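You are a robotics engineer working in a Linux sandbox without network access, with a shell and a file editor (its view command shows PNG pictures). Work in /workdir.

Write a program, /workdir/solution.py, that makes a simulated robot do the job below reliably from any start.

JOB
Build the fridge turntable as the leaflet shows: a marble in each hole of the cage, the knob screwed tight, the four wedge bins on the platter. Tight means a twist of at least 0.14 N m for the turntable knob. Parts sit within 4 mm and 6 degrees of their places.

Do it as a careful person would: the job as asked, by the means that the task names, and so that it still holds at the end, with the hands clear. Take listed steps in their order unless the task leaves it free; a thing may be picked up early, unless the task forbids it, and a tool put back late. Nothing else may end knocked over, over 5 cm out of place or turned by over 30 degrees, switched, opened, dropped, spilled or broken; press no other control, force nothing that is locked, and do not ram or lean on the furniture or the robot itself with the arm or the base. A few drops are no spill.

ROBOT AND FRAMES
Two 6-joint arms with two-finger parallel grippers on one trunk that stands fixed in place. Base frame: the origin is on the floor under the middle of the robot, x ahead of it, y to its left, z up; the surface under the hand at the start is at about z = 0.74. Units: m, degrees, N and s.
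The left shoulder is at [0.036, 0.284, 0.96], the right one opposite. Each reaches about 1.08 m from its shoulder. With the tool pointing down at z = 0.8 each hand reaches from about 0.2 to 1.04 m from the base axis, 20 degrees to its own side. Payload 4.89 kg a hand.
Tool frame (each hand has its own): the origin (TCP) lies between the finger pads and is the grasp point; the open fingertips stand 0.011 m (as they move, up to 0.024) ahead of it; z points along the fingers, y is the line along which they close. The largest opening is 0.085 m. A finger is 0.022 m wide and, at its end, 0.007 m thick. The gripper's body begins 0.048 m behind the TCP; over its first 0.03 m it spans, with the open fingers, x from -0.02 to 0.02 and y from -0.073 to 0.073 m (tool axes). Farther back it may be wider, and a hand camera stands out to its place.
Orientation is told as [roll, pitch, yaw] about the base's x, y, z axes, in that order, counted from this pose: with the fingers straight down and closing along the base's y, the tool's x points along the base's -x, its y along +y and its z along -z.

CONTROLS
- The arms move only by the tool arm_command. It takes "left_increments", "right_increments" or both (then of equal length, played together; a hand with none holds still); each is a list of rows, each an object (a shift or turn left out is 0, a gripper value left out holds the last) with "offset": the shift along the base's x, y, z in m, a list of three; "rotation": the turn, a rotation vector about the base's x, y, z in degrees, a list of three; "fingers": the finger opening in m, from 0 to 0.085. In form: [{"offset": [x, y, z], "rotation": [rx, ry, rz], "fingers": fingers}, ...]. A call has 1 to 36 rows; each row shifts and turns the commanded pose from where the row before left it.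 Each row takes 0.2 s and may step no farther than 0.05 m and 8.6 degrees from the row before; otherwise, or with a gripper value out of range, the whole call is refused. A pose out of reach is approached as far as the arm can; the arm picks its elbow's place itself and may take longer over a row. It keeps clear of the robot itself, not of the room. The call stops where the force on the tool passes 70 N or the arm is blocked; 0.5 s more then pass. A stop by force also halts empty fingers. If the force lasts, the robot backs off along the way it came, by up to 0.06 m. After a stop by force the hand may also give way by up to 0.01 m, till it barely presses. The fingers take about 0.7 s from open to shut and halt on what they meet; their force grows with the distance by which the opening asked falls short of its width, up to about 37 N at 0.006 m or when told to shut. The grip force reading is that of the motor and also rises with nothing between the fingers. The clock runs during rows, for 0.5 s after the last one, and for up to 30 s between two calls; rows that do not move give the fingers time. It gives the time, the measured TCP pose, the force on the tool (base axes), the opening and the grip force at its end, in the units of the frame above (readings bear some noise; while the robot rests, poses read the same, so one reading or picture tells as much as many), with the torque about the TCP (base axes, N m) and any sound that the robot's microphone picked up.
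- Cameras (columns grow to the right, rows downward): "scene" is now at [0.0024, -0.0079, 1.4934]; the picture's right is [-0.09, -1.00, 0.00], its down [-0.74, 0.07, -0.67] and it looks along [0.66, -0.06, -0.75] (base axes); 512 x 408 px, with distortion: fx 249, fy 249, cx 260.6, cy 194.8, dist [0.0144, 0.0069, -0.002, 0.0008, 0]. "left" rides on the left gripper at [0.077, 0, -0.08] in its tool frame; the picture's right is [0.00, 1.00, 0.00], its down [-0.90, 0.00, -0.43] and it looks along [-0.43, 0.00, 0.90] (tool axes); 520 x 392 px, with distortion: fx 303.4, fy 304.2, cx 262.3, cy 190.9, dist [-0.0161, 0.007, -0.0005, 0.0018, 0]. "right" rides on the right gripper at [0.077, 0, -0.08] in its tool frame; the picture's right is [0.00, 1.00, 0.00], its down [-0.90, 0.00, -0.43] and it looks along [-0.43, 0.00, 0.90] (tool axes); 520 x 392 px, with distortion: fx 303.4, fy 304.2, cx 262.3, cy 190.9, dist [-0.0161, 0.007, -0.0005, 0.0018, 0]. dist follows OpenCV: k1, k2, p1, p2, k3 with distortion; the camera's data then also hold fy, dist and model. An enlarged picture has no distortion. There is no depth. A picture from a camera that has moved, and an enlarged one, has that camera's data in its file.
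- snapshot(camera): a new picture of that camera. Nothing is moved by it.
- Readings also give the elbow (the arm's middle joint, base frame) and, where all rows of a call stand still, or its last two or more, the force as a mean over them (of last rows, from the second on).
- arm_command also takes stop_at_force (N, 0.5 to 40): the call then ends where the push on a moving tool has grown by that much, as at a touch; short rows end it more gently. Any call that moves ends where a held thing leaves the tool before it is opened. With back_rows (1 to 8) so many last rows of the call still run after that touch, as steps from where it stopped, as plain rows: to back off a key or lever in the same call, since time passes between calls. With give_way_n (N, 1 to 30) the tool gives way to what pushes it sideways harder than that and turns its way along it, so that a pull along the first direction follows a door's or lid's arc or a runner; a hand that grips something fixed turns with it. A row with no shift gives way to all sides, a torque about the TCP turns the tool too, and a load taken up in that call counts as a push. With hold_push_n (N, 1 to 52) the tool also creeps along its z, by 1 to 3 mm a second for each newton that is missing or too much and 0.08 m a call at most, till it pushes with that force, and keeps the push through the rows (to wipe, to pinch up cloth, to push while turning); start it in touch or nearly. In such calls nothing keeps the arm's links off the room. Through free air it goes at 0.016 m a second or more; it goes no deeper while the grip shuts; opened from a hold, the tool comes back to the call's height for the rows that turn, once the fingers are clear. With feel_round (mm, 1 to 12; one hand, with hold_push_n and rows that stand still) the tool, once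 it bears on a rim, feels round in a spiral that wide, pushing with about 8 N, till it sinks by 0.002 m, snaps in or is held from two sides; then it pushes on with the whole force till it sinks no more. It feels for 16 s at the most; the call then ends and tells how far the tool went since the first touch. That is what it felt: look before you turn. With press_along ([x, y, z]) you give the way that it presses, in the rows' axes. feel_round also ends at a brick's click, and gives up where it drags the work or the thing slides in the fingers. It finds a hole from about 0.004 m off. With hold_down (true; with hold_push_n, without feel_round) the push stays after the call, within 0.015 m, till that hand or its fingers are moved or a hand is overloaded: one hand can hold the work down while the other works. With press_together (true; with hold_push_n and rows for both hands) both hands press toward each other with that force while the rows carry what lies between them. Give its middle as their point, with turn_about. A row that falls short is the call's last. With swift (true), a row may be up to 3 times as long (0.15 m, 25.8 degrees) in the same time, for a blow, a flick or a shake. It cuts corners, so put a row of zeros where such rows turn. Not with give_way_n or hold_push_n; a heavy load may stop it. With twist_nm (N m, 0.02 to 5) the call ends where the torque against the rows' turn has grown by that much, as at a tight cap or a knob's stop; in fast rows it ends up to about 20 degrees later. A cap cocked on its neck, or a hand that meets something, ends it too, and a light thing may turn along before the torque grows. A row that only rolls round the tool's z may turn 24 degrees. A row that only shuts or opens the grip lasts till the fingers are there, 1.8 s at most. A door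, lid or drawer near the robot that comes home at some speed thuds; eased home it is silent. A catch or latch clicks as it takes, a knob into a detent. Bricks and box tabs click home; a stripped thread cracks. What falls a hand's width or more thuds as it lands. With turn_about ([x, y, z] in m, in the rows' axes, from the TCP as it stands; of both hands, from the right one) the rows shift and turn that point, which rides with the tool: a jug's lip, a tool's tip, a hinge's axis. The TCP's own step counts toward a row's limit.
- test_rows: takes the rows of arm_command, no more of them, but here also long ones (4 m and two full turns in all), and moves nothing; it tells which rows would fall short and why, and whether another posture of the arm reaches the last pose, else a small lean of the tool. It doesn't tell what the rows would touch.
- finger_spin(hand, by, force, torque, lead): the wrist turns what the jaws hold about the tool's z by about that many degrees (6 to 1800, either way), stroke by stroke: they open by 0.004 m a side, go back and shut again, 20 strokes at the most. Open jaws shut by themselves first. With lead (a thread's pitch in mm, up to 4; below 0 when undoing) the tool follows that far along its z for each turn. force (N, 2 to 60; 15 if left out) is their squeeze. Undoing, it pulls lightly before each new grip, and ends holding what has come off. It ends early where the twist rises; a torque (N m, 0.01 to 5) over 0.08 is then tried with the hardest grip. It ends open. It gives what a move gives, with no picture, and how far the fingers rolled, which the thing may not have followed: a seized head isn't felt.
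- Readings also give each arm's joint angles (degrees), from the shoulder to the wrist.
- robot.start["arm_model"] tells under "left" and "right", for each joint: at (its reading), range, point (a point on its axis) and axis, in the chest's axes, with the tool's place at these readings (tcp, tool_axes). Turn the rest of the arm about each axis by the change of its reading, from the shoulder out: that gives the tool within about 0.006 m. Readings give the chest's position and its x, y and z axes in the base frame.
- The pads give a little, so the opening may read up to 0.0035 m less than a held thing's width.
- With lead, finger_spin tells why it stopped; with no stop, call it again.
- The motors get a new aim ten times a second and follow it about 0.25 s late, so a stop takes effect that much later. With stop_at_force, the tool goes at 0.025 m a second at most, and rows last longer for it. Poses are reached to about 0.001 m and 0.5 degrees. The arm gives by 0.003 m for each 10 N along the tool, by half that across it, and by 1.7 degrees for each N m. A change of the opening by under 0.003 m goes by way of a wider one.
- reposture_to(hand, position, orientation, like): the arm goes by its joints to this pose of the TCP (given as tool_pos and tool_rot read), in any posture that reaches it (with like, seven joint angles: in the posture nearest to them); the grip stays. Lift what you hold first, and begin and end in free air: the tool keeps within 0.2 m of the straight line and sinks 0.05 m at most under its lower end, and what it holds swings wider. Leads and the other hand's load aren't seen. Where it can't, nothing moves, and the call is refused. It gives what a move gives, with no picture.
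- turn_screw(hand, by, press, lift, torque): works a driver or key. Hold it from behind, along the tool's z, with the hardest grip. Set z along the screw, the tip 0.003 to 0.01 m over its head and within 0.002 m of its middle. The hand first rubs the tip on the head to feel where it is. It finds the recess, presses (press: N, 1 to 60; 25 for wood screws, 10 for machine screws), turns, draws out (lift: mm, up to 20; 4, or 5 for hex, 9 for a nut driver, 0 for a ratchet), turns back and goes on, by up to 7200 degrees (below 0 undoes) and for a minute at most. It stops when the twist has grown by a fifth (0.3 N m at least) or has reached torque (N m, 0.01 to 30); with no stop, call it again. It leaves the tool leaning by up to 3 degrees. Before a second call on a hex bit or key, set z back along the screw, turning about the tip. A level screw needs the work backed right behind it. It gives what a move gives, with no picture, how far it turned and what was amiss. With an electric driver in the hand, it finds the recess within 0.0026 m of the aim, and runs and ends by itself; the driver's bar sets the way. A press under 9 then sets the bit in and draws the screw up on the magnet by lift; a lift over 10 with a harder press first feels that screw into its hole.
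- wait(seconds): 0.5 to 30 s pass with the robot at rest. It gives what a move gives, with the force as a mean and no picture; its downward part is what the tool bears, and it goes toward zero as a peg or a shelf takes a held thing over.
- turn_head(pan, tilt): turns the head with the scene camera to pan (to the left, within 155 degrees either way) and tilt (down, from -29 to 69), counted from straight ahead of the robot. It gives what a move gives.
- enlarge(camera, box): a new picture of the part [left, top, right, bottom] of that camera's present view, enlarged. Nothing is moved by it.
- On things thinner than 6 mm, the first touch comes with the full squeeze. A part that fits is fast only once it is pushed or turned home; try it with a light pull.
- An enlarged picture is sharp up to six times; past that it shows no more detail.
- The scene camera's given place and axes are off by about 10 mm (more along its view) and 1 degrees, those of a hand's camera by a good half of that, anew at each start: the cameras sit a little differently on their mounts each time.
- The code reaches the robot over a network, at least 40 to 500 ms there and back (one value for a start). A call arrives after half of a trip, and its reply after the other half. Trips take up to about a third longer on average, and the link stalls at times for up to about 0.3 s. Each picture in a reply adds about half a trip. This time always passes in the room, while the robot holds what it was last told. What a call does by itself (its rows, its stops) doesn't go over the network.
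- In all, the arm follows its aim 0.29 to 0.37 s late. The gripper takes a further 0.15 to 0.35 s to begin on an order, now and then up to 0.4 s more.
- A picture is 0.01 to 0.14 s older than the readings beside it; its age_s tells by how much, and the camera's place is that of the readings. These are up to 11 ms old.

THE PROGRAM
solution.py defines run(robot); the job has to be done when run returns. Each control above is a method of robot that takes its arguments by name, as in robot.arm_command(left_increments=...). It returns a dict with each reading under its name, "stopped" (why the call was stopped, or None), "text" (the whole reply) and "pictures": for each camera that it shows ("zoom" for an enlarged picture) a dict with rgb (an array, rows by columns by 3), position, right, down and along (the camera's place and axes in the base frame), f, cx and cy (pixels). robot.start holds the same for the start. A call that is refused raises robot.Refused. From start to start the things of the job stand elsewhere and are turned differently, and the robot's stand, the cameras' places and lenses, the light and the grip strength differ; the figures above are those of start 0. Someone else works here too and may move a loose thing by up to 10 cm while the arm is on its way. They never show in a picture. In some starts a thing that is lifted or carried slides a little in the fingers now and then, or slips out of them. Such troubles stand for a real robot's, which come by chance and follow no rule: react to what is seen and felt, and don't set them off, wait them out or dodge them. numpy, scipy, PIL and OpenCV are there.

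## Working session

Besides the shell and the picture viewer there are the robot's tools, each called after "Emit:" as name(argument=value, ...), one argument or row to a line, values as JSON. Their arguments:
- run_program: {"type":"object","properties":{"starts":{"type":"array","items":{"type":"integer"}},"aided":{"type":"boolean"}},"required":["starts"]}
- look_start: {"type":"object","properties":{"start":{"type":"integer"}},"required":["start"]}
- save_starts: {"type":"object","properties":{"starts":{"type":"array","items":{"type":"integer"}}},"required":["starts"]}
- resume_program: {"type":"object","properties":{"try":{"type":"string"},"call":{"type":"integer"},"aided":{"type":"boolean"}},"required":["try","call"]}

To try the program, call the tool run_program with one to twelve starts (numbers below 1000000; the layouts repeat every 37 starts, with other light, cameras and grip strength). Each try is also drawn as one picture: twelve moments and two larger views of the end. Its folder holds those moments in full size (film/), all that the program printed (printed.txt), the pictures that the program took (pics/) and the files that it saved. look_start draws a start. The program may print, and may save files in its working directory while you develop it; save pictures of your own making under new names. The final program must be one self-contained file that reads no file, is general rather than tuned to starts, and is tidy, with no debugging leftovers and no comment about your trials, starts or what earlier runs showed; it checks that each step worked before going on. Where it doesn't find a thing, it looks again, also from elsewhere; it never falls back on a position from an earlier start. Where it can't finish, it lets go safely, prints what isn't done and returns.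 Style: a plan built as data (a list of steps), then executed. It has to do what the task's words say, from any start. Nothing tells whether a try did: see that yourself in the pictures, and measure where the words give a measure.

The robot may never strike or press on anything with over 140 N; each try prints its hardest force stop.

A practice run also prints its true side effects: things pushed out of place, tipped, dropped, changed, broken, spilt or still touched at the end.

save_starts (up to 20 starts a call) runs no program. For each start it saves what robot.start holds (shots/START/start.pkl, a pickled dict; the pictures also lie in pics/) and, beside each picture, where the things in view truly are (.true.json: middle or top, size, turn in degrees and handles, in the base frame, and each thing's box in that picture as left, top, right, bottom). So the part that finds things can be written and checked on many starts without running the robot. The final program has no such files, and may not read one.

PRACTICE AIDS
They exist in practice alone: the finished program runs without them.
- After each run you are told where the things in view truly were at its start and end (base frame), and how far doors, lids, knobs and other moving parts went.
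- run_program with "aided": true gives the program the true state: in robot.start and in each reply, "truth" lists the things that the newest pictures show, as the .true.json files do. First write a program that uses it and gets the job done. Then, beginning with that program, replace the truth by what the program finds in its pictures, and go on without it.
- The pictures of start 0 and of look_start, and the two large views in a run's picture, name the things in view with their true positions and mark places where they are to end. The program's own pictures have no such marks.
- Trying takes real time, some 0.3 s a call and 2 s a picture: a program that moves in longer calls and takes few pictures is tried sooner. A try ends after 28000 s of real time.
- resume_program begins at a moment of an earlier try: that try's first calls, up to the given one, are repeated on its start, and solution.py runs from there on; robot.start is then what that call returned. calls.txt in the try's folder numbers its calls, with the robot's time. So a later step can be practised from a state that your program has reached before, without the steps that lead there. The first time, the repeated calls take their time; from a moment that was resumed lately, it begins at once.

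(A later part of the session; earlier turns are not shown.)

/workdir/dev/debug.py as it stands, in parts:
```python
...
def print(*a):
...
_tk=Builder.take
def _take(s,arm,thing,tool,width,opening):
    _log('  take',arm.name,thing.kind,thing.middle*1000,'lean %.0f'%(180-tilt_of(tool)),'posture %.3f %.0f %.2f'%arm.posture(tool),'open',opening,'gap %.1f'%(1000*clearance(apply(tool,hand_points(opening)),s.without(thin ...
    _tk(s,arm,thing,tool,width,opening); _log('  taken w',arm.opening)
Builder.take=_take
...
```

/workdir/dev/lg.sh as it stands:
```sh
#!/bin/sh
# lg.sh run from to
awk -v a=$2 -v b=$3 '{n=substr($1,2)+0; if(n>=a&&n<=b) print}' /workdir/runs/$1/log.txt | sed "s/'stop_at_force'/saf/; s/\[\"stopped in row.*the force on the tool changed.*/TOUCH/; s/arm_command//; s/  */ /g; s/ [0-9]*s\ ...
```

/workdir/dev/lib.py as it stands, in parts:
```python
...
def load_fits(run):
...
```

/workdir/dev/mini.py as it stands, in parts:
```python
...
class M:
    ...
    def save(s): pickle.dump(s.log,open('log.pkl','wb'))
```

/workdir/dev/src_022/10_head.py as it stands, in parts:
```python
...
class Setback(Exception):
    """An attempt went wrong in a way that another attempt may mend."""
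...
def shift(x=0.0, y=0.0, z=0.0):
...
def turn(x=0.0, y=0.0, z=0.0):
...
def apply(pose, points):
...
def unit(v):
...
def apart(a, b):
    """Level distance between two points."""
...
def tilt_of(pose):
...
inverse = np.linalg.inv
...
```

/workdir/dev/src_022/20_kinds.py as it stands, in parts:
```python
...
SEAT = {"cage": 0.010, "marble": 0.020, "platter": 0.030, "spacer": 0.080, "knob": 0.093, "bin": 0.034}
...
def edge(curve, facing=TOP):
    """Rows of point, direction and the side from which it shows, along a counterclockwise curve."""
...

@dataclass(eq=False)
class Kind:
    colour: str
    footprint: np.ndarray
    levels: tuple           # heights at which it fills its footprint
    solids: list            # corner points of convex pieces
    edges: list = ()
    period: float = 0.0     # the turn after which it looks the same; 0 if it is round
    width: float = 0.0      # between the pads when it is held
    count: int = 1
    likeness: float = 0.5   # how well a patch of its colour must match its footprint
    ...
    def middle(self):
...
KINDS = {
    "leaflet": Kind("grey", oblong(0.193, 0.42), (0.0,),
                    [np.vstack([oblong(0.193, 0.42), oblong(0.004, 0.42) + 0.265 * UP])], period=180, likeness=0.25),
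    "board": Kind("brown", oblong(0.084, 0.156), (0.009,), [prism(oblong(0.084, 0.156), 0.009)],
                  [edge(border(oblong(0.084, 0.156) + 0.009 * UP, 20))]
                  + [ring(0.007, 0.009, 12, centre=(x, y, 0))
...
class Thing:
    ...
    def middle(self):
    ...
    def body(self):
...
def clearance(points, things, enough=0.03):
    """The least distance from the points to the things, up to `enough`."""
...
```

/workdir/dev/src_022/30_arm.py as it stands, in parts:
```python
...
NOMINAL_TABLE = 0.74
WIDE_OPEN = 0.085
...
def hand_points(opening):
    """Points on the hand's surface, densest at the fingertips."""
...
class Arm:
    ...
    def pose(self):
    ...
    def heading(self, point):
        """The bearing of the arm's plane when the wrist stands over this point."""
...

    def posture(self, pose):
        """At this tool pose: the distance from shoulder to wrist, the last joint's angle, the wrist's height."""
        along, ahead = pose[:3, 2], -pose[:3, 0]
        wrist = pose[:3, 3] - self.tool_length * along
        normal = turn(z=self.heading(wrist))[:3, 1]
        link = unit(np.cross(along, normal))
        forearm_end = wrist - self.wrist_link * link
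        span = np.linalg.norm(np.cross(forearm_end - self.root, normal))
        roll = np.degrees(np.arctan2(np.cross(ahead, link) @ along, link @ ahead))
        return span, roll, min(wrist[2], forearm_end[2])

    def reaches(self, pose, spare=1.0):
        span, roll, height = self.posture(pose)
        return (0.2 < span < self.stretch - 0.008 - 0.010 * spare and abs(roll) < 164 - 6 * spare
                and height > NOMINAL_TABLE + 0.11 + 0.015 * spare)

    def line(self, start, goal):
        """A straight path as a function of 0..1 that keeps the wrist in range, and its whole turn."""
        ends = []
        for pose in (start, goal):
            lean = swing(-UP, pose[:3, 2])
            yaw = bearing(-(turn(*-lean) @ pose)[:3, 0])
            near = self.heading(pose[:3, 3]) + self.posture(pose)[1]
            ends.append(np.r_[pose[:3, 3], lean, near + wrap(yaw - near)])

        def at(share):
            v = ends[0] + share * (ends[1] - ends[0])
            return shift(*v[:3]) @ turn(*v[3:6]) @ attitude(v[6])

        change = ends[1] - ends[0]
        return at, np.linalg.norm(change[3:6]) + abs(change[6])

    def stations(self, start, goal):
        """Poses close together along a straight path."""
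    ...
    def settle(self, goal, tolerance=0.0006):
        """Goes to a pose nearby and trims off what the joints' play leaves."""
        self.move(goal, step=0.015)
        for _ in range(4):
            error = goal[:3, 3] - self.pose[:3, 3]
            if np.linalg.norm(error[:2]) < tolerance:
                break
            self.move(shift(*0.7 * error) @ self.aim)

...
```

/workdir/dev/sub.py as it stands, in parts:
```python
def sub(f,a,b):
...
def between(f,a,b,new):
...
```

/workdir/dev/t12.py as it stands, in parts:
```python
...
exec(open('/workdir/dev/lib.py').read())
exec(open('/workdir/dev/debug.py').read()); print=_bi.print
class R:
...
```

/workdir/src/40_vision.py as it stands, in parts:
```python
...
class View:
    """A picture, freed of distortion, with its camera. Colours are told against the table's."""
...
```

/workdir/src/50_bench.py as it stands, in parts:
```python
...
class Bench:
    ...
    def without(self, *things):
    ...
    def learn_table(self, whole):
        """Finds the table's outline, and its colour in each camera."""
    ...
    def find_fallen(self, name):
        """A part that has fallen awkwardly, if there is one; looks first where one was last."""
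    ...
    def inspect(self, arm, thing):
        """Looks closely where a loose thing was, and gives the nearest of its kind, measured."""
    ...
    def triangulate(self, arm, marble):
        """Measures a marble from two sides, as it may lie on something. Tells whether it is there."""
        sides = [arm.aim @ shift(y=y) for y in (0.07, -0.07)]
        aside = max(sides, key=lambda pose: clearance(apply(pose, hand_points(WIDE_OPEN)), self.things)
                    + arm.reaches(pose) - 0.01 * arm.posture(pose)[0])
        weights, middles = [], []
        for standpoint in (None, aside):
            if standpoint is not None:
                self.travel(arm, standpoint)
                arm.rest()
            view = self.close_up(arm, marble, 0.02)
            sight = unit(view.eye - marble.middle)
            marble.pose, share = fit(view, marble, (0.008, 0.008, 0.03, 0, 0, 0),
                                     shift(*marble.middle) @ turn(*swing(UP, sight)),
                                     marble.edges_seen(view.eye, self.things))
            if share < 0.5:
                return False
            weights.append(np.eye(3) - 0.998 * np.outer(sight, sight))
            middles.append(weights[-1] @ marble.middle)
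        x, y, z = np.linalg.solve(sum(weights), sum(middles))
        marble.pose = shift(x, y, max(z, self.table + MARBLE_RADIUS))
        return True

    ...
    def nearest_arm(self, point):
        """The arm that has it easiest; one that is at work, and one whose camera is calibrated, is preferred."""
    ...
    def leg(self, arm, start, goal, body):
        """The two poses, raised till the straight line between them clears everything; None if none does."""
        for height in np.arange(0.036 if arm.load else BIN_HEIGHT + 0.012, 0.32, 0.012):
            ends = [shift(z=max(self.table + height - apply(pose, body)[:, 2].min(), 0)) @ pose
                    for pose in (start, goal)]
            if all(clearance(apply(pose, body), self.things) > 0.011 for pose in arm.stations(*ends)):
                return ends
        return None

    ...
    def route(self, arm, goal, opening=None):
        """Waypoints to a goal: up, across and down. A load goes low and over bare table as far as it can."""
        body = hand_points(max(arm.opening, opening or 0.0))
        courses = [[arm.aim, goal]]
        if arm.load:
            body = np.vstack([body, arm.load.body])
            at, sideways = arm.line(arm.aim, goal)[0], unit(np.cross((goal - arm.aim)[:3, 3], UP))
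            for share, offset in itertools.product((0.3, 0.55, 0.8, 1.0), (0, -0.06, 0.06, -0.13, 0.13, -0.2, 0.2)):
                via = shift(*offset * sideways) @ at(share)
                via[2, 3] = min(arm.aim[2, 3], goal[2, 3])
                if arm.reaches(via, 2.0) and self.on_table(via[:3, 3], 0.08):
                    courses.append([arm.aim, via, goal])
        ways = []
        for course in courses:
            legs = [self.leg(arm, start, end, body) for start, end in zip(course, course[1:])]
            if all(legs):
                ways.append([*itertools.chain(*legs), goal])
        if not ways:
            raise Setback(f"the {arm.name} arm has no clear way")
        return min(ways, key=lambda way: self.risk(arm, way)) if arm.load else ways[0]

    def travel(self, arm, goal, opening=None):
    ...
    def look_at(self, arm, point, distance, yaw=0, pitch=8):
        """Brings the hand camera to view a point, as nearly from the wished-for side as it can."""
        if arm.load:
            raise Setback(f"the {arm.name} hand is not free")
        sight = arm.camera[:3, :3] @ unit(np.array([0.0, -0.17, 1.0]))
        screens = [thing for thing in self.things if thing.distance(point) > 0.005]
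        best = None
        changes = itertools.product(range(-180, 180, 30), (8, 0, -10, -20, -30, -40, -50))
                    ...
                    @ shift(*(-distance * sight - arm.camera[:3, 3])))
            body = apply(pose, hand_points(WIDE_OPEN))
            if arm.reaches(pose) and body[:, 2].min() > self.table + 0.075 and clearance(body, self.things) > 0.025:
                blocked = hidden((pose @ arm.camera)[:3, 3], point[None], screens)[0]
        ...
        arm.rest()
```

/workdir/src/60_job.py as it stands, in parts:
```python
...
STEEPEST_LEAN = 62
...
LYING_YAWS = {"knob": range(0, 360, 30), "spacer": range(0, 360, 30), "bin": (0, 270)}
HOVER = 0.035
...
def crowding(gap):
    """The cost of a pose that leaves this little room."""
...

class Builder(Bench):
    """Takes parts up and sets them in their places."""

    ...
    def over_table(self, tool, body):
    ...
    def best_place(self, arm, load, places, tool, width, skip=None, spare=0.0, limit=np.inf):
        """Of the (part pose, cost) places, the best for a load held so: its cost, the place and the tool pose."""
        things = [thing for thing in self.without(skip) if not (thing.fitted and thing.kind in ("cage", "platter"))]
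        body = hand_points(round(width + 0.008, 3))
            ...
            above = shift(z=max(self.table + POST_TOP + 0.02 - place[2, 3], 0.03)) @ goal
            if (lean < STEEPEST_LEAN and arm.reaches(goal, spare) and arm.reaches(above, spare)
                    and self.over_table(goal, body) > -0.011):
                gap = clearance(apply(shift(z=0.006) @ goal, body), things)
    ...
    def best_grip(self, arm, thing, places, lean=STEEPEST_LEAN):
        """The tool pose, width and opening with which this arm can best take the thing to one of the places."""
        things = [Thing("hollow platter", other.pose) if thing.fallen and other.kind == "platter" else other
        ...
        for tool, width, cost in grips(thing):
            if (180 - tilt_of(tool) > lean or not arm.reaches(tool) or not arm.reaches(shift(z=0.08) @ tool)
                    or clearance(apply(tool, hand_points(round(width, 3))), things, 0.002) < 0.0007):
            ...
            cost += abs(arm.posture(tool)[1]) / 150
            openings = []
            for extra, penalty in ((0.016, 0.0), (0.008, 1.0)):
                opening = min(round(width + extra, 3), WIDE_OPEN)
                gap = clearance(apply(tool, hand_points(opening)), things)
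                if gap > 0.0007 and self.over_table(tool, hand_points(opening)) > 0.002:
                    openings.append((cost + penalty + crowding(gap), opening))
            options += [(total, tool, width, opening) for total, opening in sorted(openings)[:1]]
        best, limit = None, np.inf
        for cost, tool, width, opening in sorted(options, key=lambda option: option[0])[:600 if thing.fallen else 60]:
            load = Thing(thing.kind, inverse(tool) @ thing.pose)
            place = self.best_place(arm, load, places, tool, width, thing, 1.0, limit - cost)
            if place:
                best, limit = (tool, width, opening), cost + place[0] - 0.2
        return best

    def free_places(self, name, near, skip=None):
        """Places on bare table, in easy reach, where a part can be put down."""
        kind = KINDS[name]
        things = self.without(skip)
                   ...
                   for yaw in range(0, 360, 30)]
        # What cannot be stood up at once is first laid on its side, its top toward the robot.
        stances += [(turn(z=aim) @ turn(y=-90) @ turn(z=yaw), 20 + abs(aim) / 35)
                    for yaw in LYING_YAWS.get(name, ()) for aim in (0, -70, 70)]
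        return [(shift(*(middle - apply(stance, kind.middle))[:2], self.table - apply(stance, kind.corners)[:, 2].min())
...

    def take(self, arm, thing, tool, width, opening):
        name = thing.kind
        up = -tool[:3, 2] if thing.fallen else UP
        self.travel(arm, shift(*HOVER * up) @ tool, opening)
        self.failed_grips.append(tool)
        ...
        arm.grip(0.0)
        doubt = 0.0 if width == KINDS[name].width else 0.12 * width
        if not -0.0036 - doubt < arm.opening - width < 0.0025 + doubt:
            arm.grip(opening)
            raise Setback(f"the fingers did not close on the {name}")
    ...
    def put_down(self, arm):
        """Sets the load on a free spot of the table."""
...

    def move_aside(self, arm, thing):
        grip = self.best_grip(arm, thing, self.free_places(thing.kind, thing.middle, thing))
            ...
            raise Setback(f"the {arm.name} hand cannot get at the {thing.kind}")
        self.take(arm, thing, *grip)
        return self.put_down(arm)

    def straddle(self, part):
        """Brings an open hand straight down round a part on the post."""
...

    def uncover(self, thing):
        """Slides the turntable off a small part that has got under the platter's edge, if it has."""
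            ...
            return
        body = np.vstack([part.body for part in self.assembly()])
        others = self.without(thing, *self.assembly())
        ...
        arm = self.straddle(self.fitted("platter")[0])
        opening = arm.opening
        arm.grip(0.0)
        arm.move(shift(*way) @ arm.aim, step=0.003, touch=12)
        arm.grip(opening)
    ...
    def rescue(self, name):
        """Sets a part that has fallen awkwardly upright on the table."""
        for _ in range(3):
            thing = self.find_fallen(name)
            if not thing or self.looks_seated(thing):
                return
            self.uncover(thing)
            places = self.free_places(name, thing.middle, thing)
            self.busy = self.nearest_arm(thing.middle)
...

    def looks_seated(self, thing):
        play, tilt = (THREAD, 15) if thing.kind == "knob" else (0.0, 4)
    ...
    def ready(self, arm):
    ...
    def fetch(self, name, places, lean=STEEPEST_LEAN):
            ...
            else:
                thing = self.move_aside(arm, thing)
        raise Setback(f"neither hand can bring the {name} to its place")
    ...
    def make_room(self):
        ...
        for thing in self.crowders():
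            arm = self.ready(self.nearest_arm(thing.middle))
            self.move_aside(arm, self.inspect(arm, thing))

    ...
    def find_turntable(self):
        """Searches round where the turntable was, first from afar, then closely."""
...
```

Emit:
resume_program(
  try="023_start80",
  call=323,
  aided=true,
)

```text
start 80: the program ran to its end; ended at 1746 s after 501 calls; force stops 0; side effects: none; picture: runs/024_start80/film.png
truly, at the start (base frame, m): turntable base middle [0.556, -0.002, 0.792], turned -83.0 degrees; marble cage middle [0.616, -0.191, 0.749], turned -91.0 degrees; marble middle [0.86, 0.095, 0.75], turned 73.0 degrees; marble middle [0.774, -0.106, 0.75], turned -179.0 degrees; marble middle [0.726, 0.084, 0.759], turned -121.0 degrees; marble middle [0.688, 0.026, 0.75], turned 22.0 degrees; marble middle [0.789, -0.014, 0.759], turned -166.0 degrees; marble middle [0.731, -0.079, 0.75], turned -140.0 degrees; marble middle [0.819, -0.108, 0.75], turned -115.0 degrees; marble middle [0.832, -0.211, 0.75], turned 23.0 degrees; turntable platter middle [0.547, 0.267, 0.765], turned -163.0 degrees; spacer middle [0.78, -0.159, 0.746], turned 77.0 degrees; wedge bin middle [0.48, -0.367, 0.767], turned -59.0 degrees; wedge bin middle [0.666, -0.346, 0.767], turned -103.0 degrees; wedge bin middle [0.833, 0.226, 0.767], turned 157.0 degrees; wedge bin middle [0.779, 0.379, 0.767], turned -112.0 degrees
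truly, at the end (base frame, m): turntable base middle [0.529, -0.002, 0.792], turned -81.0 degrees; turntable platter middle [0.529, -0.003, 0.795], turned 171.0 degrees; spacer middle [0.697, -0.118, 0.746], turned 144.0 degrees; wedge bin middle [0.48, -0.367, 0.767], turned -59.0 degrees; wedge bin middle [0.666, -0.346, 0.767], turned -103.0 degrees; wedge bin middle [0.833, 0.226, 0.767], turned 157.0 degrees; wedge bin middle [0.779, 0.379, 0.767], turned -112.0 degrees; turntable knob middle [0.837, -0.302, 0.755], turned 12.0 degrees
[3] setback: the spacer is no longer where it was seen | [130] setback: the spacer is no longer where it was seen | [169] setback: the left hand cannot get at the spacer | [180] setback: the spacer is no longer where it was seen | [222] setback: the fingers did not close on the spacer | [233] setback: the spacer is no longer where it was seen | [399] setback: the spacer does not lie as expected | [501] Not done: spacer on the post | pics 185 cpu 199
```

```bash
cd /workdir && sh dev/lg.sh 024_start80 0 501 400 | grep -E "##|SIL|patches spacer pic [0-9]+ \[\[|take|spa\(|saf|measure" | sed -E 's/(lea|boa|bin|kno)\([-0-9,]*\) ?//g' | cut -c1-165 | head -70
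```

```text
[3] ## setback: the spacer is no longer where it was seen
[18] patches spacer pic 6 [[664.0, -17.0]]
[29] things pic 14 spa(656,-10)
[29] patches spacer pic 14 [[282.0, -273.0], [282.0, -231.0], [525.0, -8.0], [551.0, 122.0]]
[32] things pic 15 spa(656,-10)
[33] fit#11 locate/measure spacer q 0.00 at [656. -10. 746.] moved [0. 0. 0.] tilt 0.0 yaw 0.0 col 0.00 ERR [ 1. 1. -0.] tt 180
[33] patches spacer pic 15 [[446.0, 3.0]]
[43] SIL#12 spacer q 0.22 at [456.2 11.1 780.6] tilt 79.2 yaw 119.7 ERR [-198.8 22.1 34.6] tt 180 yaw -49.0
[61] patches spacer pic 25 [[693.0, -276.0], [510.0, -132.0], [281.0, -25.0], [542.0, -4.0], [663.0, -6.0], [418.0, 9.0], [284.0, 52.0], [284.0, 251.0]]
[65] patches spacer pic 26 [[663.0, -18.0]]
[68] patches spacer pic 27 [[433.0, 7.0]]
[127] things pic 54 spa(656,-10)
[130] ## setback: the spacer is no longer where it was seen
[145] patches spacer pic 60 [[519.0, -87.0], [282.0, -85.0], [531.0, -26.0], [664.0, -14.0], [421.0, 8.0], [543.0, 40.0], [429.0, 48.0], [557.0, 108.0]]
[156] SIL#47 spacer q 0.73 at [659.9 -12.4 744.1] tilt 76.9 yaw -98.6 ERR [ 4.9 -1.4 -1.9] tt 180 yaw -49.0
[162] right {saf: 12} [0.5518, -0.0025, 0.8197] [-0.2, -0.2, 28.0] F [-3.7, -0.3, 1.1] Tz 0.02 w 0.0306 TOUCH
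[169] ## setback: the left hand cannot get at the spacer
[177] things pic 69 spa(660,-12) 
[180] ## setback: the spacer is no longer where it was seen
[195] patches spacer pic 80 [[664.0, -12.0], [548.0, 28.0], [560.0, 101.0]]
[205] SIL#64 spacer q 0.68 at [661.2 -12.7 746.8] tilt 98.2 yaw -93.7 ERR [ 6.2 -1.7 0.8] tt 180 yaw -49.0
[211] right {saf: 12} [0.5507, -0.0021, 0.8197] [0.0, -0.1, 28.2] F [-3.5, -1.4, 1.0] Tz 0.0 w 0.0304 TOUCH
[218] take right spacer [661.2 -12.7 746.8] lean 45 posture 0.781 -21 0.94 open 0.042 gap 2.9
[220] right {saf: 4.0} [0.6756, -0.0158, 0.7674] [-0.2, 45.2, -12.0] F [-0.5, -0.9, 0.6] Tz -0.01 w 0.0424 []
[222] ## setback: the fingers did not close on the spacer
[230] things pic 89 spa(661,-13) 
[233] ## setback: the spacer is no longer where it was seen
[259] things pic 108 spa(648,-6)
[259] patches spacer pic 108 [[283.0, -279.0], [283.0, -223.0], [509.0, -82.0], [525.0, -4.0], [404.0, 15.0], [525.0, 49.0], [535.0, 116.0]]
[262] things pic 109 spa(648,-6)
[263] fit#84 locate/measure spacer q 0.00 at [648. -6. 746.] moved [0. 0. 0.] tilt 0.0 yaw 0.0 col 0.00 
[267] patches spacer pic 111 [[438.0, -7.0]]
[277] SIL#86 spacer q 0.21 at [447.2 9.5 781.3] tilt 98.9 yaw 63.0 
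[291] patches spacer pic 119 [[683.0, -274.0], [510.0, -131.0], [281.0, -23.0], [532.0, -3.0], [653.0, 3.0], [407.0, 3.0], [283.0, 57.0], [535.0, 72.0], [614.0, 74.0
[294] patches spacer pic 120 [[419.0, -10.0], [281.0, -9.0], [657.0, -3.0], [421.0, 17.0]]
[304] SIL#95 spacer q 0.74 at [652.6 -5.3 744.3] tilt 71.1 yaw -73.0 ERR [ 5.6 1.7 -1.7] tt 180 yaw -50.0
[311] left {saf: 12} [0.5366, -0.0006, 0.8193] [0.1, -0.5, -29.0] F [-0.8, 0.1, -0.2] Tz 0.01 w 0.0321 TOUCH
[318] take left spacer [652.6 -5.3 744.3] lean 35 posture 0.760 17 0.96 open 0.042 gap 1.2
[320] left {saf: 4.0} [0.6581, -0.0059, 0.767] [-0.3, 35.5, -0.3] F [0.4, -0.7, 0.7] Tz -0.02 w 0.0424 []
[321] taken w 0.028
[323] left {saf: 4.0} [0.6871, -0.1206, 0.7781] [-1.3, 16.6, -8.2] F [0.7, -0.3, 0.3] Tz 0.0 w 0.0271 TOUCH
[335] things pic 130 spa(676,-124)
[336] fit#105 locate/measure spacer q 0.28 at [ 682.4 -124.2 746. ] moved [ 6.4 -0.2 0. ] tilt 0.0 yaw 0.0 col 0.69 ERR [ 1.4 -0.2 -7. ] tt 90
[336] patches spacer pic 130 [[681.0, -124.0], [533.0, 95.0]]
[346] SIL#106 spacer q 0.96 at [ 680.8 -124.4 752.9] tilt 89.7 yaw 86.2 ERR [-0.2 -0.4 -0.1] tt 90 yaw -95.0
[346] take right spacer [ 680.8 -124.4 752.9] lean 0 posture 0.576 -14 1.01 open 0.044 gap 30.0
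[349] right {saf: 4.0} [0.6807, -0.1236, 0.765] [0.3, -0.3, 0.3] F [0.3, 1.0, -0.4] Tz 0.02 w 0.0444 []
[350] taken w 0.028
[352] right {saf: 4.0} [0.6891, -0.1182, 0.7649] [0.3, -0.8, 4.1] F [0.7, -0.3, 0.4] Tz 0.0 w 0.0283 TOUCH
[363] patches spacer pic 138 [[690.0, -118.0], [530.0, 77.0]]
[373] SIL#113 spacer q 0.96 at [ 689.2 -117.7 752.9] tilt 89.9 yaw 93.2 ERR [ 0.2 0.3 -0.1] tt 90 yaw -88.0
[373] take right spacer [ 689.2 -117.7 752.9] lean 0 posture 0.587 -15 1.01 open 0.044 gap 30.0
[376] right {saf: 4.0} [0.6892, -0.117, 0.7644] [-0.2, 0.0, 0.2] F [0.2, -0.3, 0.9] Tz 0.01 w 0.0442 []
[377] taken w 0.027
[379] right {saf: 4.0} [0.6906, -0.1181, 0.7657] [-6.3, -0.4, -1.8] F [0.3, -0.7, 0.5] Tz 0.01 w 0.0273 TOUCH
[395] things pic 146 spa(696,-120)
[398] things pic 152 spa(688,-120)
[399] fit#121 inspect/measure spacer q 0.30 at [ 689.8 -119.2 746. ] moved [1.8 0.8 0. ] tilt 0.0 yaw 0.0 col 0.72 ERR [-1.2 -0.2 -7. ] tt 90
[399] ## setback: the spacer does not lie as expected
[414] patches spacer pic 158 [[691.0, -120.0], [522.0, 35.0], [534.0, 108.0]]
[424] SIL#129 spacer q 0.96 at [ 691. -119.3 752.8] tilt 90.2 yaw 89.6 ERR [-0. -0.3 -0.2] tt 90 yaw -92.0
[424] take right spacer [ 691. -119.3 752.8] lean 45 posture 0.784 -8 0.94 open 0.044 gap 30.0
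[426] right {saf: 4.0} [0.699, -0.1191, 0.7668] [0.4, 45.2, 0.5] F [0.4, 0.3, 0.0] Tz 0.04 w 0.0442 []
[427] taken w 0.028
[430] right {saf: 4.0} [0.6824, -0.1231, 0.7683] [-18.1, 43.8, 168.4] F [0.6, -0.6, 0.1] Tz -0.01 w 0.028 ['the right forearm leant on something, up to 15 N', "stopp
[441] patches spacer pic 165 [[691.0, -118.0], [516.0, -16.0], [524.0, 41.0], [534.0, 101.0]]
[451] SIL#136 spacer q 0.96 at [ 690.6 -117.7 752.6] tilt 90.0 yaw -88.6 ERR [ 0.6 0.3 -0.4] tt 90 yaw 91.0
[451] take right spacer [ 690.6 -117.7 752.6] lean 0 posture 0.588 -15 1.01 open 0.044 gap 30.0
[454] right {saf: 4.0} [0.6904, -0.1178, 0.7657] [0.1, 0.1, 0.1] F [0.3, -0.4, -0.2] Tz -0.04 w 0.0441 []
[455] taken w 0.028
```

```bash
cd /workdir && grep -E "^\[(16[0-3]|311|42[89]|430)\]" runs/024_start80/moves.txt | cut -c1-420; python3 - <<'E'
import pickle,numpy as np
s=pickle.load(open('/workdir/shots/80/start.pkl','rb'))
m=s['arm_model']['right']
for k in m: print(k,np.round(m[k],3).tolist())
E
ls runs/024_start80/film | head -20
```

```text
[160] arm_command [0.5562, -0.0025, 0.8203] [-0.1, 0.0, 28.1] w0.0474 J[28.2, 33.5, 0.0, 96.5, 130.0, 90.1, 0.1] []
[161] arm_command [0.5564, -0.0026, 0.8195] [-0.1, 0.0, 28.1] w0.0308 J[28.2, 33.6, 0.0, 96.5, 130.1, 90.1, 0.1] []
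[162] arm_command [0.5518, -0.0025, 0.8197] [-0.2, -0.2, 28.0] w0.0306 J[28.4, 33.1, 0.0, 97.3, 130.7, 90.2, 0.4] ["stopped in row 5 (right hand): the force on the tool changed by as much as was asked; the commanded pose now lies on the row's line, as far along as the tool got"]
[163] arm_command [0.5519, -0.0025, 0.8197] [-0.2, -0.3, 28.0] w0.0467 J[28.4, 33.1, 0.0, 97.4, 130.8, 90.2, 0.4] []
[311] arm_command [0.5366, -0.0006, 0.8193] [0.1, -0.5, -29.0] w0.0321 J[29.3, 32.1, 0.0, 99.4, 132.0, 90.1, 0.3] ["stopped in row 7 (left hand): the force on the tool changed by as much as was asked; the commanded pose now lies on the row's line, as far along as the tool got"]
[428] arm_command [0.6838, -0.1228, 0.8047] [-25.8, 24.6, 146.5] w0.028 J[13.9, 39.2, 0.0, 112.2, 186.4, 88.9, -138.0] []
[429] arm_command [0.6815, -0.1223, 0.7977] [-18.1, 43.7, 168.4] w0.028 J[14.6, 45.0, 0.0, 115.4, 207.0, 90.6, -161.4] []
[430] arm_command [0.6824, -0.1231, 0.7683] [-18.1, 43.8, 168.4] w0.028 J[14.5, 49.2, 0.0, 114.4, 210.2, 90.6, -161.5] ['the right forearm leant on something, up to 15 N', "stopped in row 19 (right hand): the force on the tool changed by as much as was asked; the commanded pose now lies on the row's line, as far along as the tool got"]
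at [1.13, -7.62, 0.0, 107.62, 100.01, 89.98, 1.14]
range [[-170.0, 170.0], [-95.0, 112.0], [0.0, 0.0], [2.0, 164.0], [-66.0, 273.0], [-170.0, 170.0], [-175.0, 175.0]]
point [[0.06, -0.42, 0.0], [0.057, -0.282, 0.0], [0.057, -0.282, 0.0], [0.004, -0.414, 0.421], [0.39, -0.406, 0.353], [0.387, -0.28, 0.353], [0.487, -0.278, 0.253]]
axis [[0.0, 0.0, 1.0], [-0.02, 1.0, 0.0], [0.0, 0.0, 0.0], [-0.02, 1.0, 0.0], [0.02, -1.0, 0.0], [-1.0, -0.02, -0.0], [0.0, 0.0, -1.0]]
00_0s.png
01_56s.png
02_118s.png
03_218s.png
04_340s.png
05_527s.png
06_789s.png
07_897s.png
08_1098s.png
09_1321s.png
10_1549s.png
11_1746s.pngTraceback (most recent call last):
  File "<stdin>", line 4, in <module>
    return _wrapfunc(a, 'round', decimals=decimals, out=out)
    return _wrapit(obj, method, *args, **kwds)
    result = getattr(arr, method)(*args, **kwds)
numpy._core._exceptions._UFuncOutputCastingError: Cannot cast ufunc 'multiply' output from dtype('float64') to dtype('bool') with casting rule 'same_kind'
```

View /workdir/runs/024_start80/film.png

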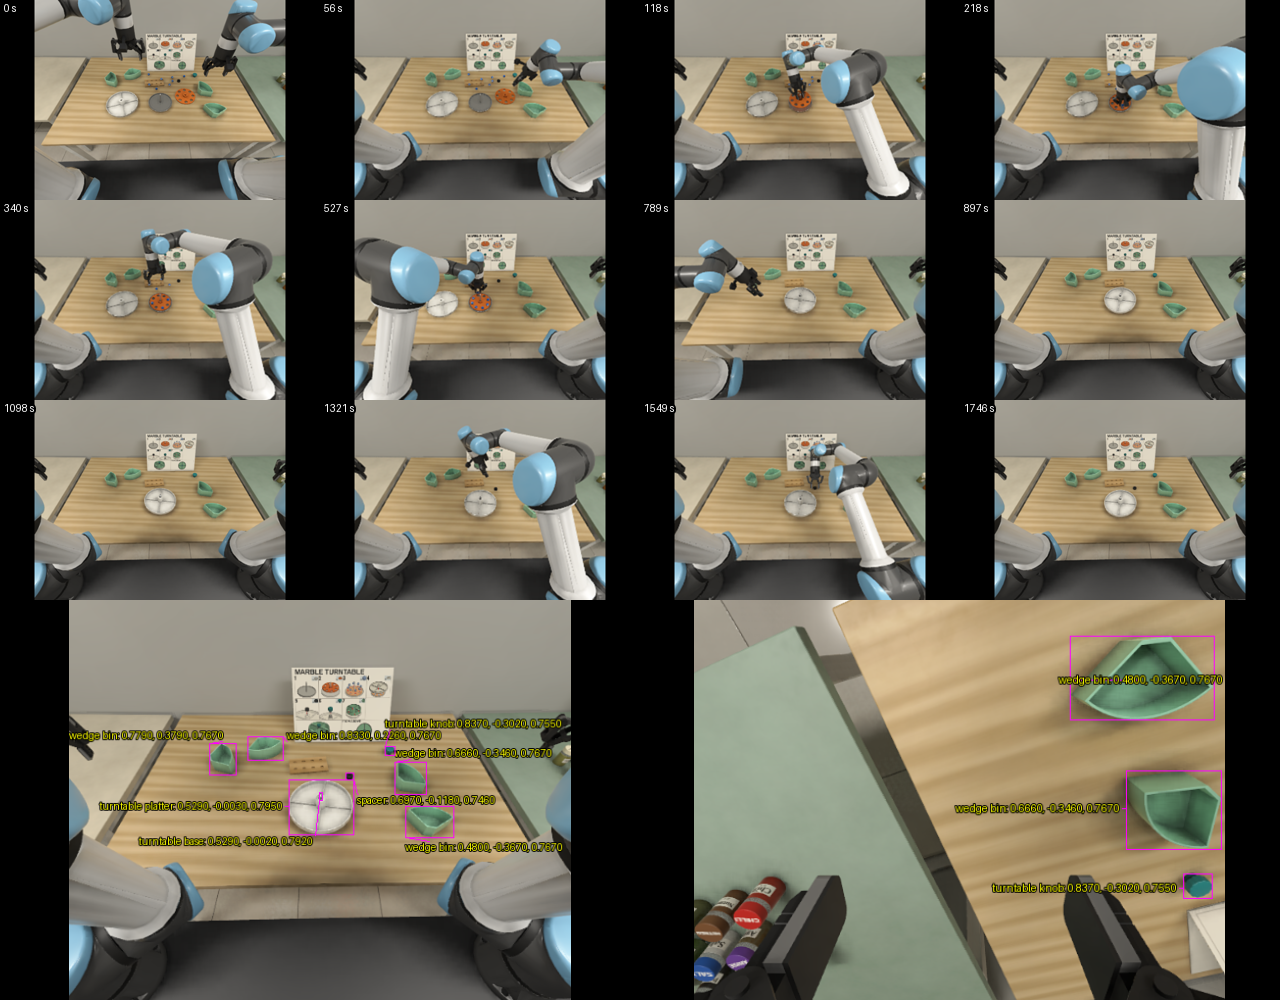

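```bash
cd /workdir && grep -l "leant" runs/*/moves.txt runs/*/log.txt; python3 - <<'E'
exec(open('dev/sub.py').read())
f='src/30_arm.py'
between(f,'    def posture(self, pose):','    def line(self','''    def posture(self, pose):
        """At this tool pose: the distance from shoulder to wrist, the last joint's angle, the wrist's joints."""
        along, ahead = pose[:3, 2], -pose[:3, 0]
        wrist = pose[:3, 3] - self.tool_length * along
        normal = turn(z=self.heading(wrist))[:3, 1]
        link = unit(np.cross(along, normal))
        bend = wrist - self.wrist_link * link
        span = np.linalg.norm(np.cross(bend - self.root, normal))
        roll = np.degrees(np.arctan2(np.cross(ahead, link) @ along, link @ ahead))
        return span, roll, np.vstack([bend - np.outer((1, 0.5, 0), self.sideways * normal), wrist])

    def reaches(self, pose, things=(), spare=1.0):
        """Whether it can take this pose with its wrist well clear of the table and the things."""
        span, roll, joints = self.posture(pose)
        return (0.2 < span < self.stretch - 0.008 - 0.010 * spare and abs(roll) < 164 - 6 * spare
                and joints[:, 2].min() > NOMINAL_TABLE + 0.095 + 0.01 * spare
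                and clearance(joints[:3], things, 0.1) > 0.08 + 0.005 * spare)

''')
f='src/50_bench.py'
sub(f,'+ arm.reaches(pose) - 0.01','+ arm.reaches(pose, self.things) - 0.01')
sub(f,'arm.reaches(via, 2.0)','arm.reaches(via, spare=2.0)')
sub(f,'''            if all(clearance(apply(pose, body), self.things) > 0.011 for pose in arm.stations(*ends)):''','''            if all(clearance(apply(pose, body), self.things, 0.012) > 0.011
                   and clearance(arm.posture(pose)[2][:3], self.things, 0.08) > 0.075 for pose in arm.stations(*ends)):''')
sub(f,'''            if arm.reaches(pose) and body[:, 2].min() > self.table + 0.075 and clearance(body, self.things) > 0.025:''','''            if (arm.reaches(pose, self.things) and body[:, 2].min() > self.table + 0.075
                    and clearance(body, self.things) > 0.025):''')
f='src/60_job.py'
sub(f,'''            if (lean < STEEPEST_LEAN and arm.reaches(goal, spare) and arm.reaches(above, spare)
                    and self.over_table(goal, body) > -0.011):''','''            if (lean < STEEPEST_LEAN and arm.reaches(goal, others, spare) and arm.reaches(above, spare=spare)
                    and self.over_table(goal, body) > -0.012):''')
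sub(f,'''        things = [thing for thing in self.without(skip) if not (thing.fitted and thing.kind in ("cage", "platter"))]''','''        others = self.without(skip)
        things = [thing for thing in others if not (thing.fitted and thing.kind in ("cage", "platter"))]''')
sub(f,'or not arm.reaches(tool) or not','or not arm.reaches(tool, things) or not')
between(f,'    def uncover(self, thing):','        body = np.vstack([part.body','''    def is_covered(self, thing):
        return (thing.kind in ("spacer", "knob") and thing.middle[2] < self.table + SEAT["platter"]
                and apart(thing.middle, self.axis) < 0.131)

    def uncover(self, thing):
        """Slides the turntable off a part that has got under the platter's edge."""
''')
sub(f,'step=0.003, touch=12)','step=0.003, touch=25)')
sub(f,'''            self.uncover(thing)
            places =''','''            if self.is_covered(thing):
                self.uncover(thing)
                self.busy.focus = thing.middle
                continue
            places =''')
sub(f,'''            self.uncover(thing)
            grip =''','''            if self.is_covered(thing):
                self.uncover(thing)
            grip =''')
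sub(f,'''        for _ in range(3):
            thing = self.find_fallen(name)''','''        for _ in range(4):
            thing = self.find_fallen(name)''')
sub(f,'''        # What cannot be stood up''','''        if name == "spacer":
            stances += [(stance @ turn(x=180), awkward) for stance, awkward in stances]
        # What cannot be stood up''')
sub('dev/debug.py',"'posture %.3f %.0f %.2f'%arm.posture(tool)","'posture %.3f %.0f'%arm.posture(tool)[:2]")
E
cat > dev/t16.py <<'E'
exec(open('/workdir/dev/lib.py').read())
# t16.py RUN sil#... : which grip and place would be chosen
run=sys.argv[1]; n=int(run.split('start')[1])
class R: start=pickle.load(open(f'/workdir/shots/{n}/start.pkl','rb'))
b=Builder(R); F=load_fits(run); b.learn_table(View(R.start['pictures']['scene']))
for k in sys.argv[2:]:
    f=F[int(k)]; t=Thing(f['name'],f['pose'],fallen=True); b.things=[Thing(*x) for x in f['known']]+[t]; pl=b.free_places(t.kind,t.middle,t)
    for arm in b.arms:
        t0=time.time(); g=b.best_grip(arm,t,pl)
        if g: c=b.best_place(arm,Thing(t.kind,inverse(g[0])@t.pose),pl,g[0],g[1],t); print(k,arm.name,'w%.0f open %.0f tip z %.1f lean %.0f>%.0f tilt %.0f cost %.1f'%(g[1]*1000,g[2]*1000,apply(g[0],hand_points(round(g[1],3)))[:,2].min()*1000,180-tilt_of(g[0]),180-tilt_of(c[2]),tilt_of(c[1]),c[0]),c[1][:3,3],'%.0fs'%(time.time()-t0))
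        else: print(k,arm.name,'none','%.0fs'%(time.time()-t0))
E
python3 dev/t16.py 024_start80 106 113 129 136; python3 dev/t16.py 023_start77 135 174;  python3 dev/t16.py 023_start81 169
```

```text
runs/024_start80/moves.txt
runs/024_start80/log.txt
106 left w12 open 28 tip z 741.8 lean 0>30 tilt 90 cost 19.8 [ 0.7  -0.12  0.75] 5s
106 right w28 open 44 tip z 741.9 lean 45>45 tilt 180 cost 0.3 [ 0.69 -0.12  0.75] 7s
113 left w28 open 44 tip z 741.9 lean 0>6 tilt 90 cost 19.8 [ 0.7  -0.12  0.75] 5s
113 right w28 open 44 tip z 741.9 lean 45>45 tilt 180 cost 0.3 [ 0.69 -0.12  0.75] 8s
129 left w28 open 44 tip z 741.9 lean 0>14 tilt 90 cost 20.9 [ 0.7  -0.12  0.75] 6s
129 right w28 open 44 tip z 741.9 lean 45>45 tilt 0 cost 0.6 [ 0.69 -0.12  0.74] 9s
136 left w28 open 44 tip z 741.6 lean 0>12 tilt 90 cost 19.8 [ 0.7  -0.12  0.75] 6s
136 right w28 open 44 tip z 741.6 lean 45>45 tilt 180 cost 0.6 [ 0.72 -0.12  0.75] 7s
135 left w28 open 44 tip z 782.4 lean 12>15 tilt 0 cost -0.0 [ 0.45 -0.24  0.74] 9s
135 right w28 open 44 tip z 782.4 lean 12>15 tilt 0 cost -0.0 [0.72 0.06 0.74] 12s
174 left w28 open 44 tip z 782.8 lean 0>2 tilt 0 cost -0.1 [0.72 0.06 0.74] 10s
174 right w28 open 44 tip z 782.8 lean 0>2 tilt 0 cost -0.1 [ 0.45 -0.24  0.74] 12s
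169 left w28 open 44 tip z 774.9 lean 28>24 tilt 0 cost -0.1 [ 0.54 -0.18  0.74] 11s
169 right w28 open 44 tip z 774.9 lean 28>24 tilt 0 cost -0.0 [ 0.54 -0.18  0.74] 12s
```

```bash
cd /workdir && python3 - <<'E'
exec(open('dev/sub.py').read())
f='src/60_job.py'
sub(f,'''        # What cannot be stood up at once is first laid on its side, its top toward the robot.
        stances += [(turn(z=aim) @ turn(y=-90) @ turn(z=yaw), 20 + abs(aim) / 35)
                    for yaw in LYING_YAWS.get(name, ()) for aim in (0, -70, 70)]''','''        # What cannot be stood up at once is first laid on its side, best with its top to the left or right.
        stances += [(turn(z=aim) @ turn(y=-90) @ turn(z=yaw), 22 - abs(aim) / 40)
                    for yaw in LYING_YAWS.get(name, ()) for aim in (-80, 80, 0)]''')
sub(f,'''class Builder(Bench):''','''@dataclass
class Grip:
    arm: Arm
    tool: np.ndarray
    width: float
    opening: float
    cost: float


class Builder(Bench):''')
sub(f,'''"""The tool pose, width and opening with which this arm can best take the thing to one of the places."""''','''"""The grip with which this arm can best take the thing to one of the places, if there is one."""''')
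between(f,'            openings = []\n','    def free_places','''            openings = []
            for extra, penalty in ((0.016, 0.0), (0.008, 1.0)):
                opening = min(round(width + extra, 3), WIDE_OPEN)
                gap = clearance(apply(tool, hand_points(opening)), things)
                if gap > 0.0007 and self.over_table(tool, hand_points(opening)) > 0.002:
                    openings.append((cost + penalty + crowding(gap), opening))
            options += [Grip(arm, tool, width, opening, total) for total, opening in sorted(openings)[:1]]
        best = None
        for grip in sorted(options, key=lambda grip: grip.cost)[:600 if thing.fallen else 60]:
            load = Thing(thing.kind, inverse(grip.tool) @ thing.pose)
            limit = best.cost - grip.cost - 0.2 if best else np.inf
            place = self.best_place(arm, load, places, grip.tool, grip.width, thing, 1.0, limit)
            if place:
                grip.cost += place[0]
                best = grip
        return best

''')
sub(f,'''    def take(self, arm, thing, tool, width, opening):
        name = thing.kind
''','''    def take(self, thing, grip):
        name, arm, tool = thing.kind, grip.arm, grip.tool
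        self.busy, arm.focus = arm, thing.middle
''')
sub(f,'self.travel(arm, shift(*HOVER * up) @ tool, opening)','self.travel(arm, shift(*HOVER * up) @ tool, grip.opening)')
sub(f,'''        doubt = 0.0 if width == KINDS[name].width else 0.12 * width
        if not -0.0036 - doubt < arm.opening - width < 0.0025 + doubt:
            arm.grip(opening)''','''        doubt = 0.0 if grip.width == KINDS[name].width else 0.12 * grip.width
        if not -0.0036 - doubt < arm.opening - grip.width < 0.0025 + doubt:
            arm.grip(grip.opening)''')
between(f,'    def move_aside(self, arm, thing):','    def straddle','''    def move_aside(self, thing):
        places = self.free_places(thing.kind, thing.middle, thing)
        options = [self.best_grip(arm, thing, places) for arm in self.arms if thing.fallen or arm.mount_error is not None]
        if not any(options):
            raise Setback(f"no hand can get at the {thing.kind}")
        grip = min(filter(None, options), key=lambda grip: grip.cost)
        self.take(thing, grip)
        return self.put_down(grip.arm)

''')
between(f,'''            if self.is_covered(thing):
                self.uncover(thing)
                self.busy.focus''','    def looks_seated','''            if self.is_covered(thing):
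                self.uncover(thing)
            else:
                self.move_aside(thing)
                self.find_turntable()

''')
sub(f,'''        opening = arm.opening
        arm.grip(0.0)''','''        self.busy, arm.focus = arm, thing.middle
        opening = arm.opening
        arm.grip(0.0)''')
sub(f,'self.take(arm, thing, *grip)','self.take(thing, grip)')
sub(f,'thing = self.move_aside(arm, thing)','thing = self.move_aside(thing)')
sub(f,'''            arm = self.ready(self.nearest_arm(thing.middle))
            self.move_aside(arm, self.inspect(arm, thing))''','''            self.move_aside(self.inspect(self.nearest_arm(thing.middle), thing))''')
f='dev/debug.py'
sub(f,'def _take(s,arm,thing,tool,width,opening):','def _take(s,thing,grip):\n    arm,tool,opening=grip.arm,grip.tool,grip.opening')
sub(f,'_tk(s,arm,thing,tool,width,opening)','_tk(s,thing,grip)')
import re
for f in ('dev/t10.py','dev/t16.py'):
    s=open(f).read().replace('g[0]','g.tool').replace('g[1]','g.width').replace('g[2]','g.opening'); open(f,'w').write(s)
E
sed -n '/    def find_fallen/,/    def inspect/p' src/50_bench.py; python3 dev/mshow.py 4 024_start80:11:black 024_start80:47:black && python3 -c "
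from PIL import Image; i=Image.open('view/a.png'); i.resize((1500,283)).save('view/a.png')"
```

```text
    def find_fallen(self, name):
        """A part that has fallen awkwardly, if there is one; looks first where one was last."""
        focus = self.busy.focus
        thing = self.locate(name, focus)
        searches = self.searches()
        while not thing and len(self.loose(name) + self.fitted(name)) < KINDS[name].count:
            views = next(searches, None)
            if not views:
                break
            points = patches(views, name, self.things, self.table, self.table_map)
            for point in sorted(points, key=lambda point: apart(point, focus))[:2]:
                thing = thing or self.locate(name, point)
        return thing

    def locate(self, name, point):
        """Looks from several sides for a part near a point that does not stand on the table as it should."""
        kind, arm = KINDS[name], self.nearest_arm(point)
        self.look_at(arm, np.r_[point[:2], min(point[2], self.table + 0.03)], 0.36, pitch=16)
        view = self.view(arm)
        self.take_in([view])
        standing = [thing for thing in self.loose(name) if apart(thing.middle, point) > 0.2 or self.measure(arm, thing)]
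        self.things = self.without(*self.loose(name)) + standing
        known = self.things if kind.count > 1 else self.without(*standing)
        points = [other for other in patches([view], name, known, self.table, self.table_map)
                  if apart(other, point) < 0.14]
        if not points:
            return None
        point = min(points, key=lambda other: apart(other, point))
        while hidden(view.eye, point[None], known)[0] and point[2] < self.table + 0.05:
            point = point + 0.01 * unit(view.eye - point)
        around = point + (kind.size + 0.025) * CUBE * (1, 1, 0.5)
        views = [self.view(arm, around)]
        for yaw, pitch in SIDE_VIEWS:
            self.look_at(arm, point, 0.28 + kind.size, yaw, pitch)
            views.append(self.view(arm, np.vstack([around, around + 0.06 * UP])))
        pose, share = fit_silhouette(views, name, known, point)
        if name == "bin":
            pose = max(pose, pose @ BIN_FLIP, key=lambda pose: opening_score(views, pose))
        thing = Thing(name, pose, fallen=True)
        if share < 0.4 or tilt_of(pose) < 15 and any(np.linalg.norm(thing.middle - other.middle) < 0.003
                                                     for other in standing):
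            return None
        self.things = known + [thing]
        return thing

    def inspect(self, arm, thing):
```

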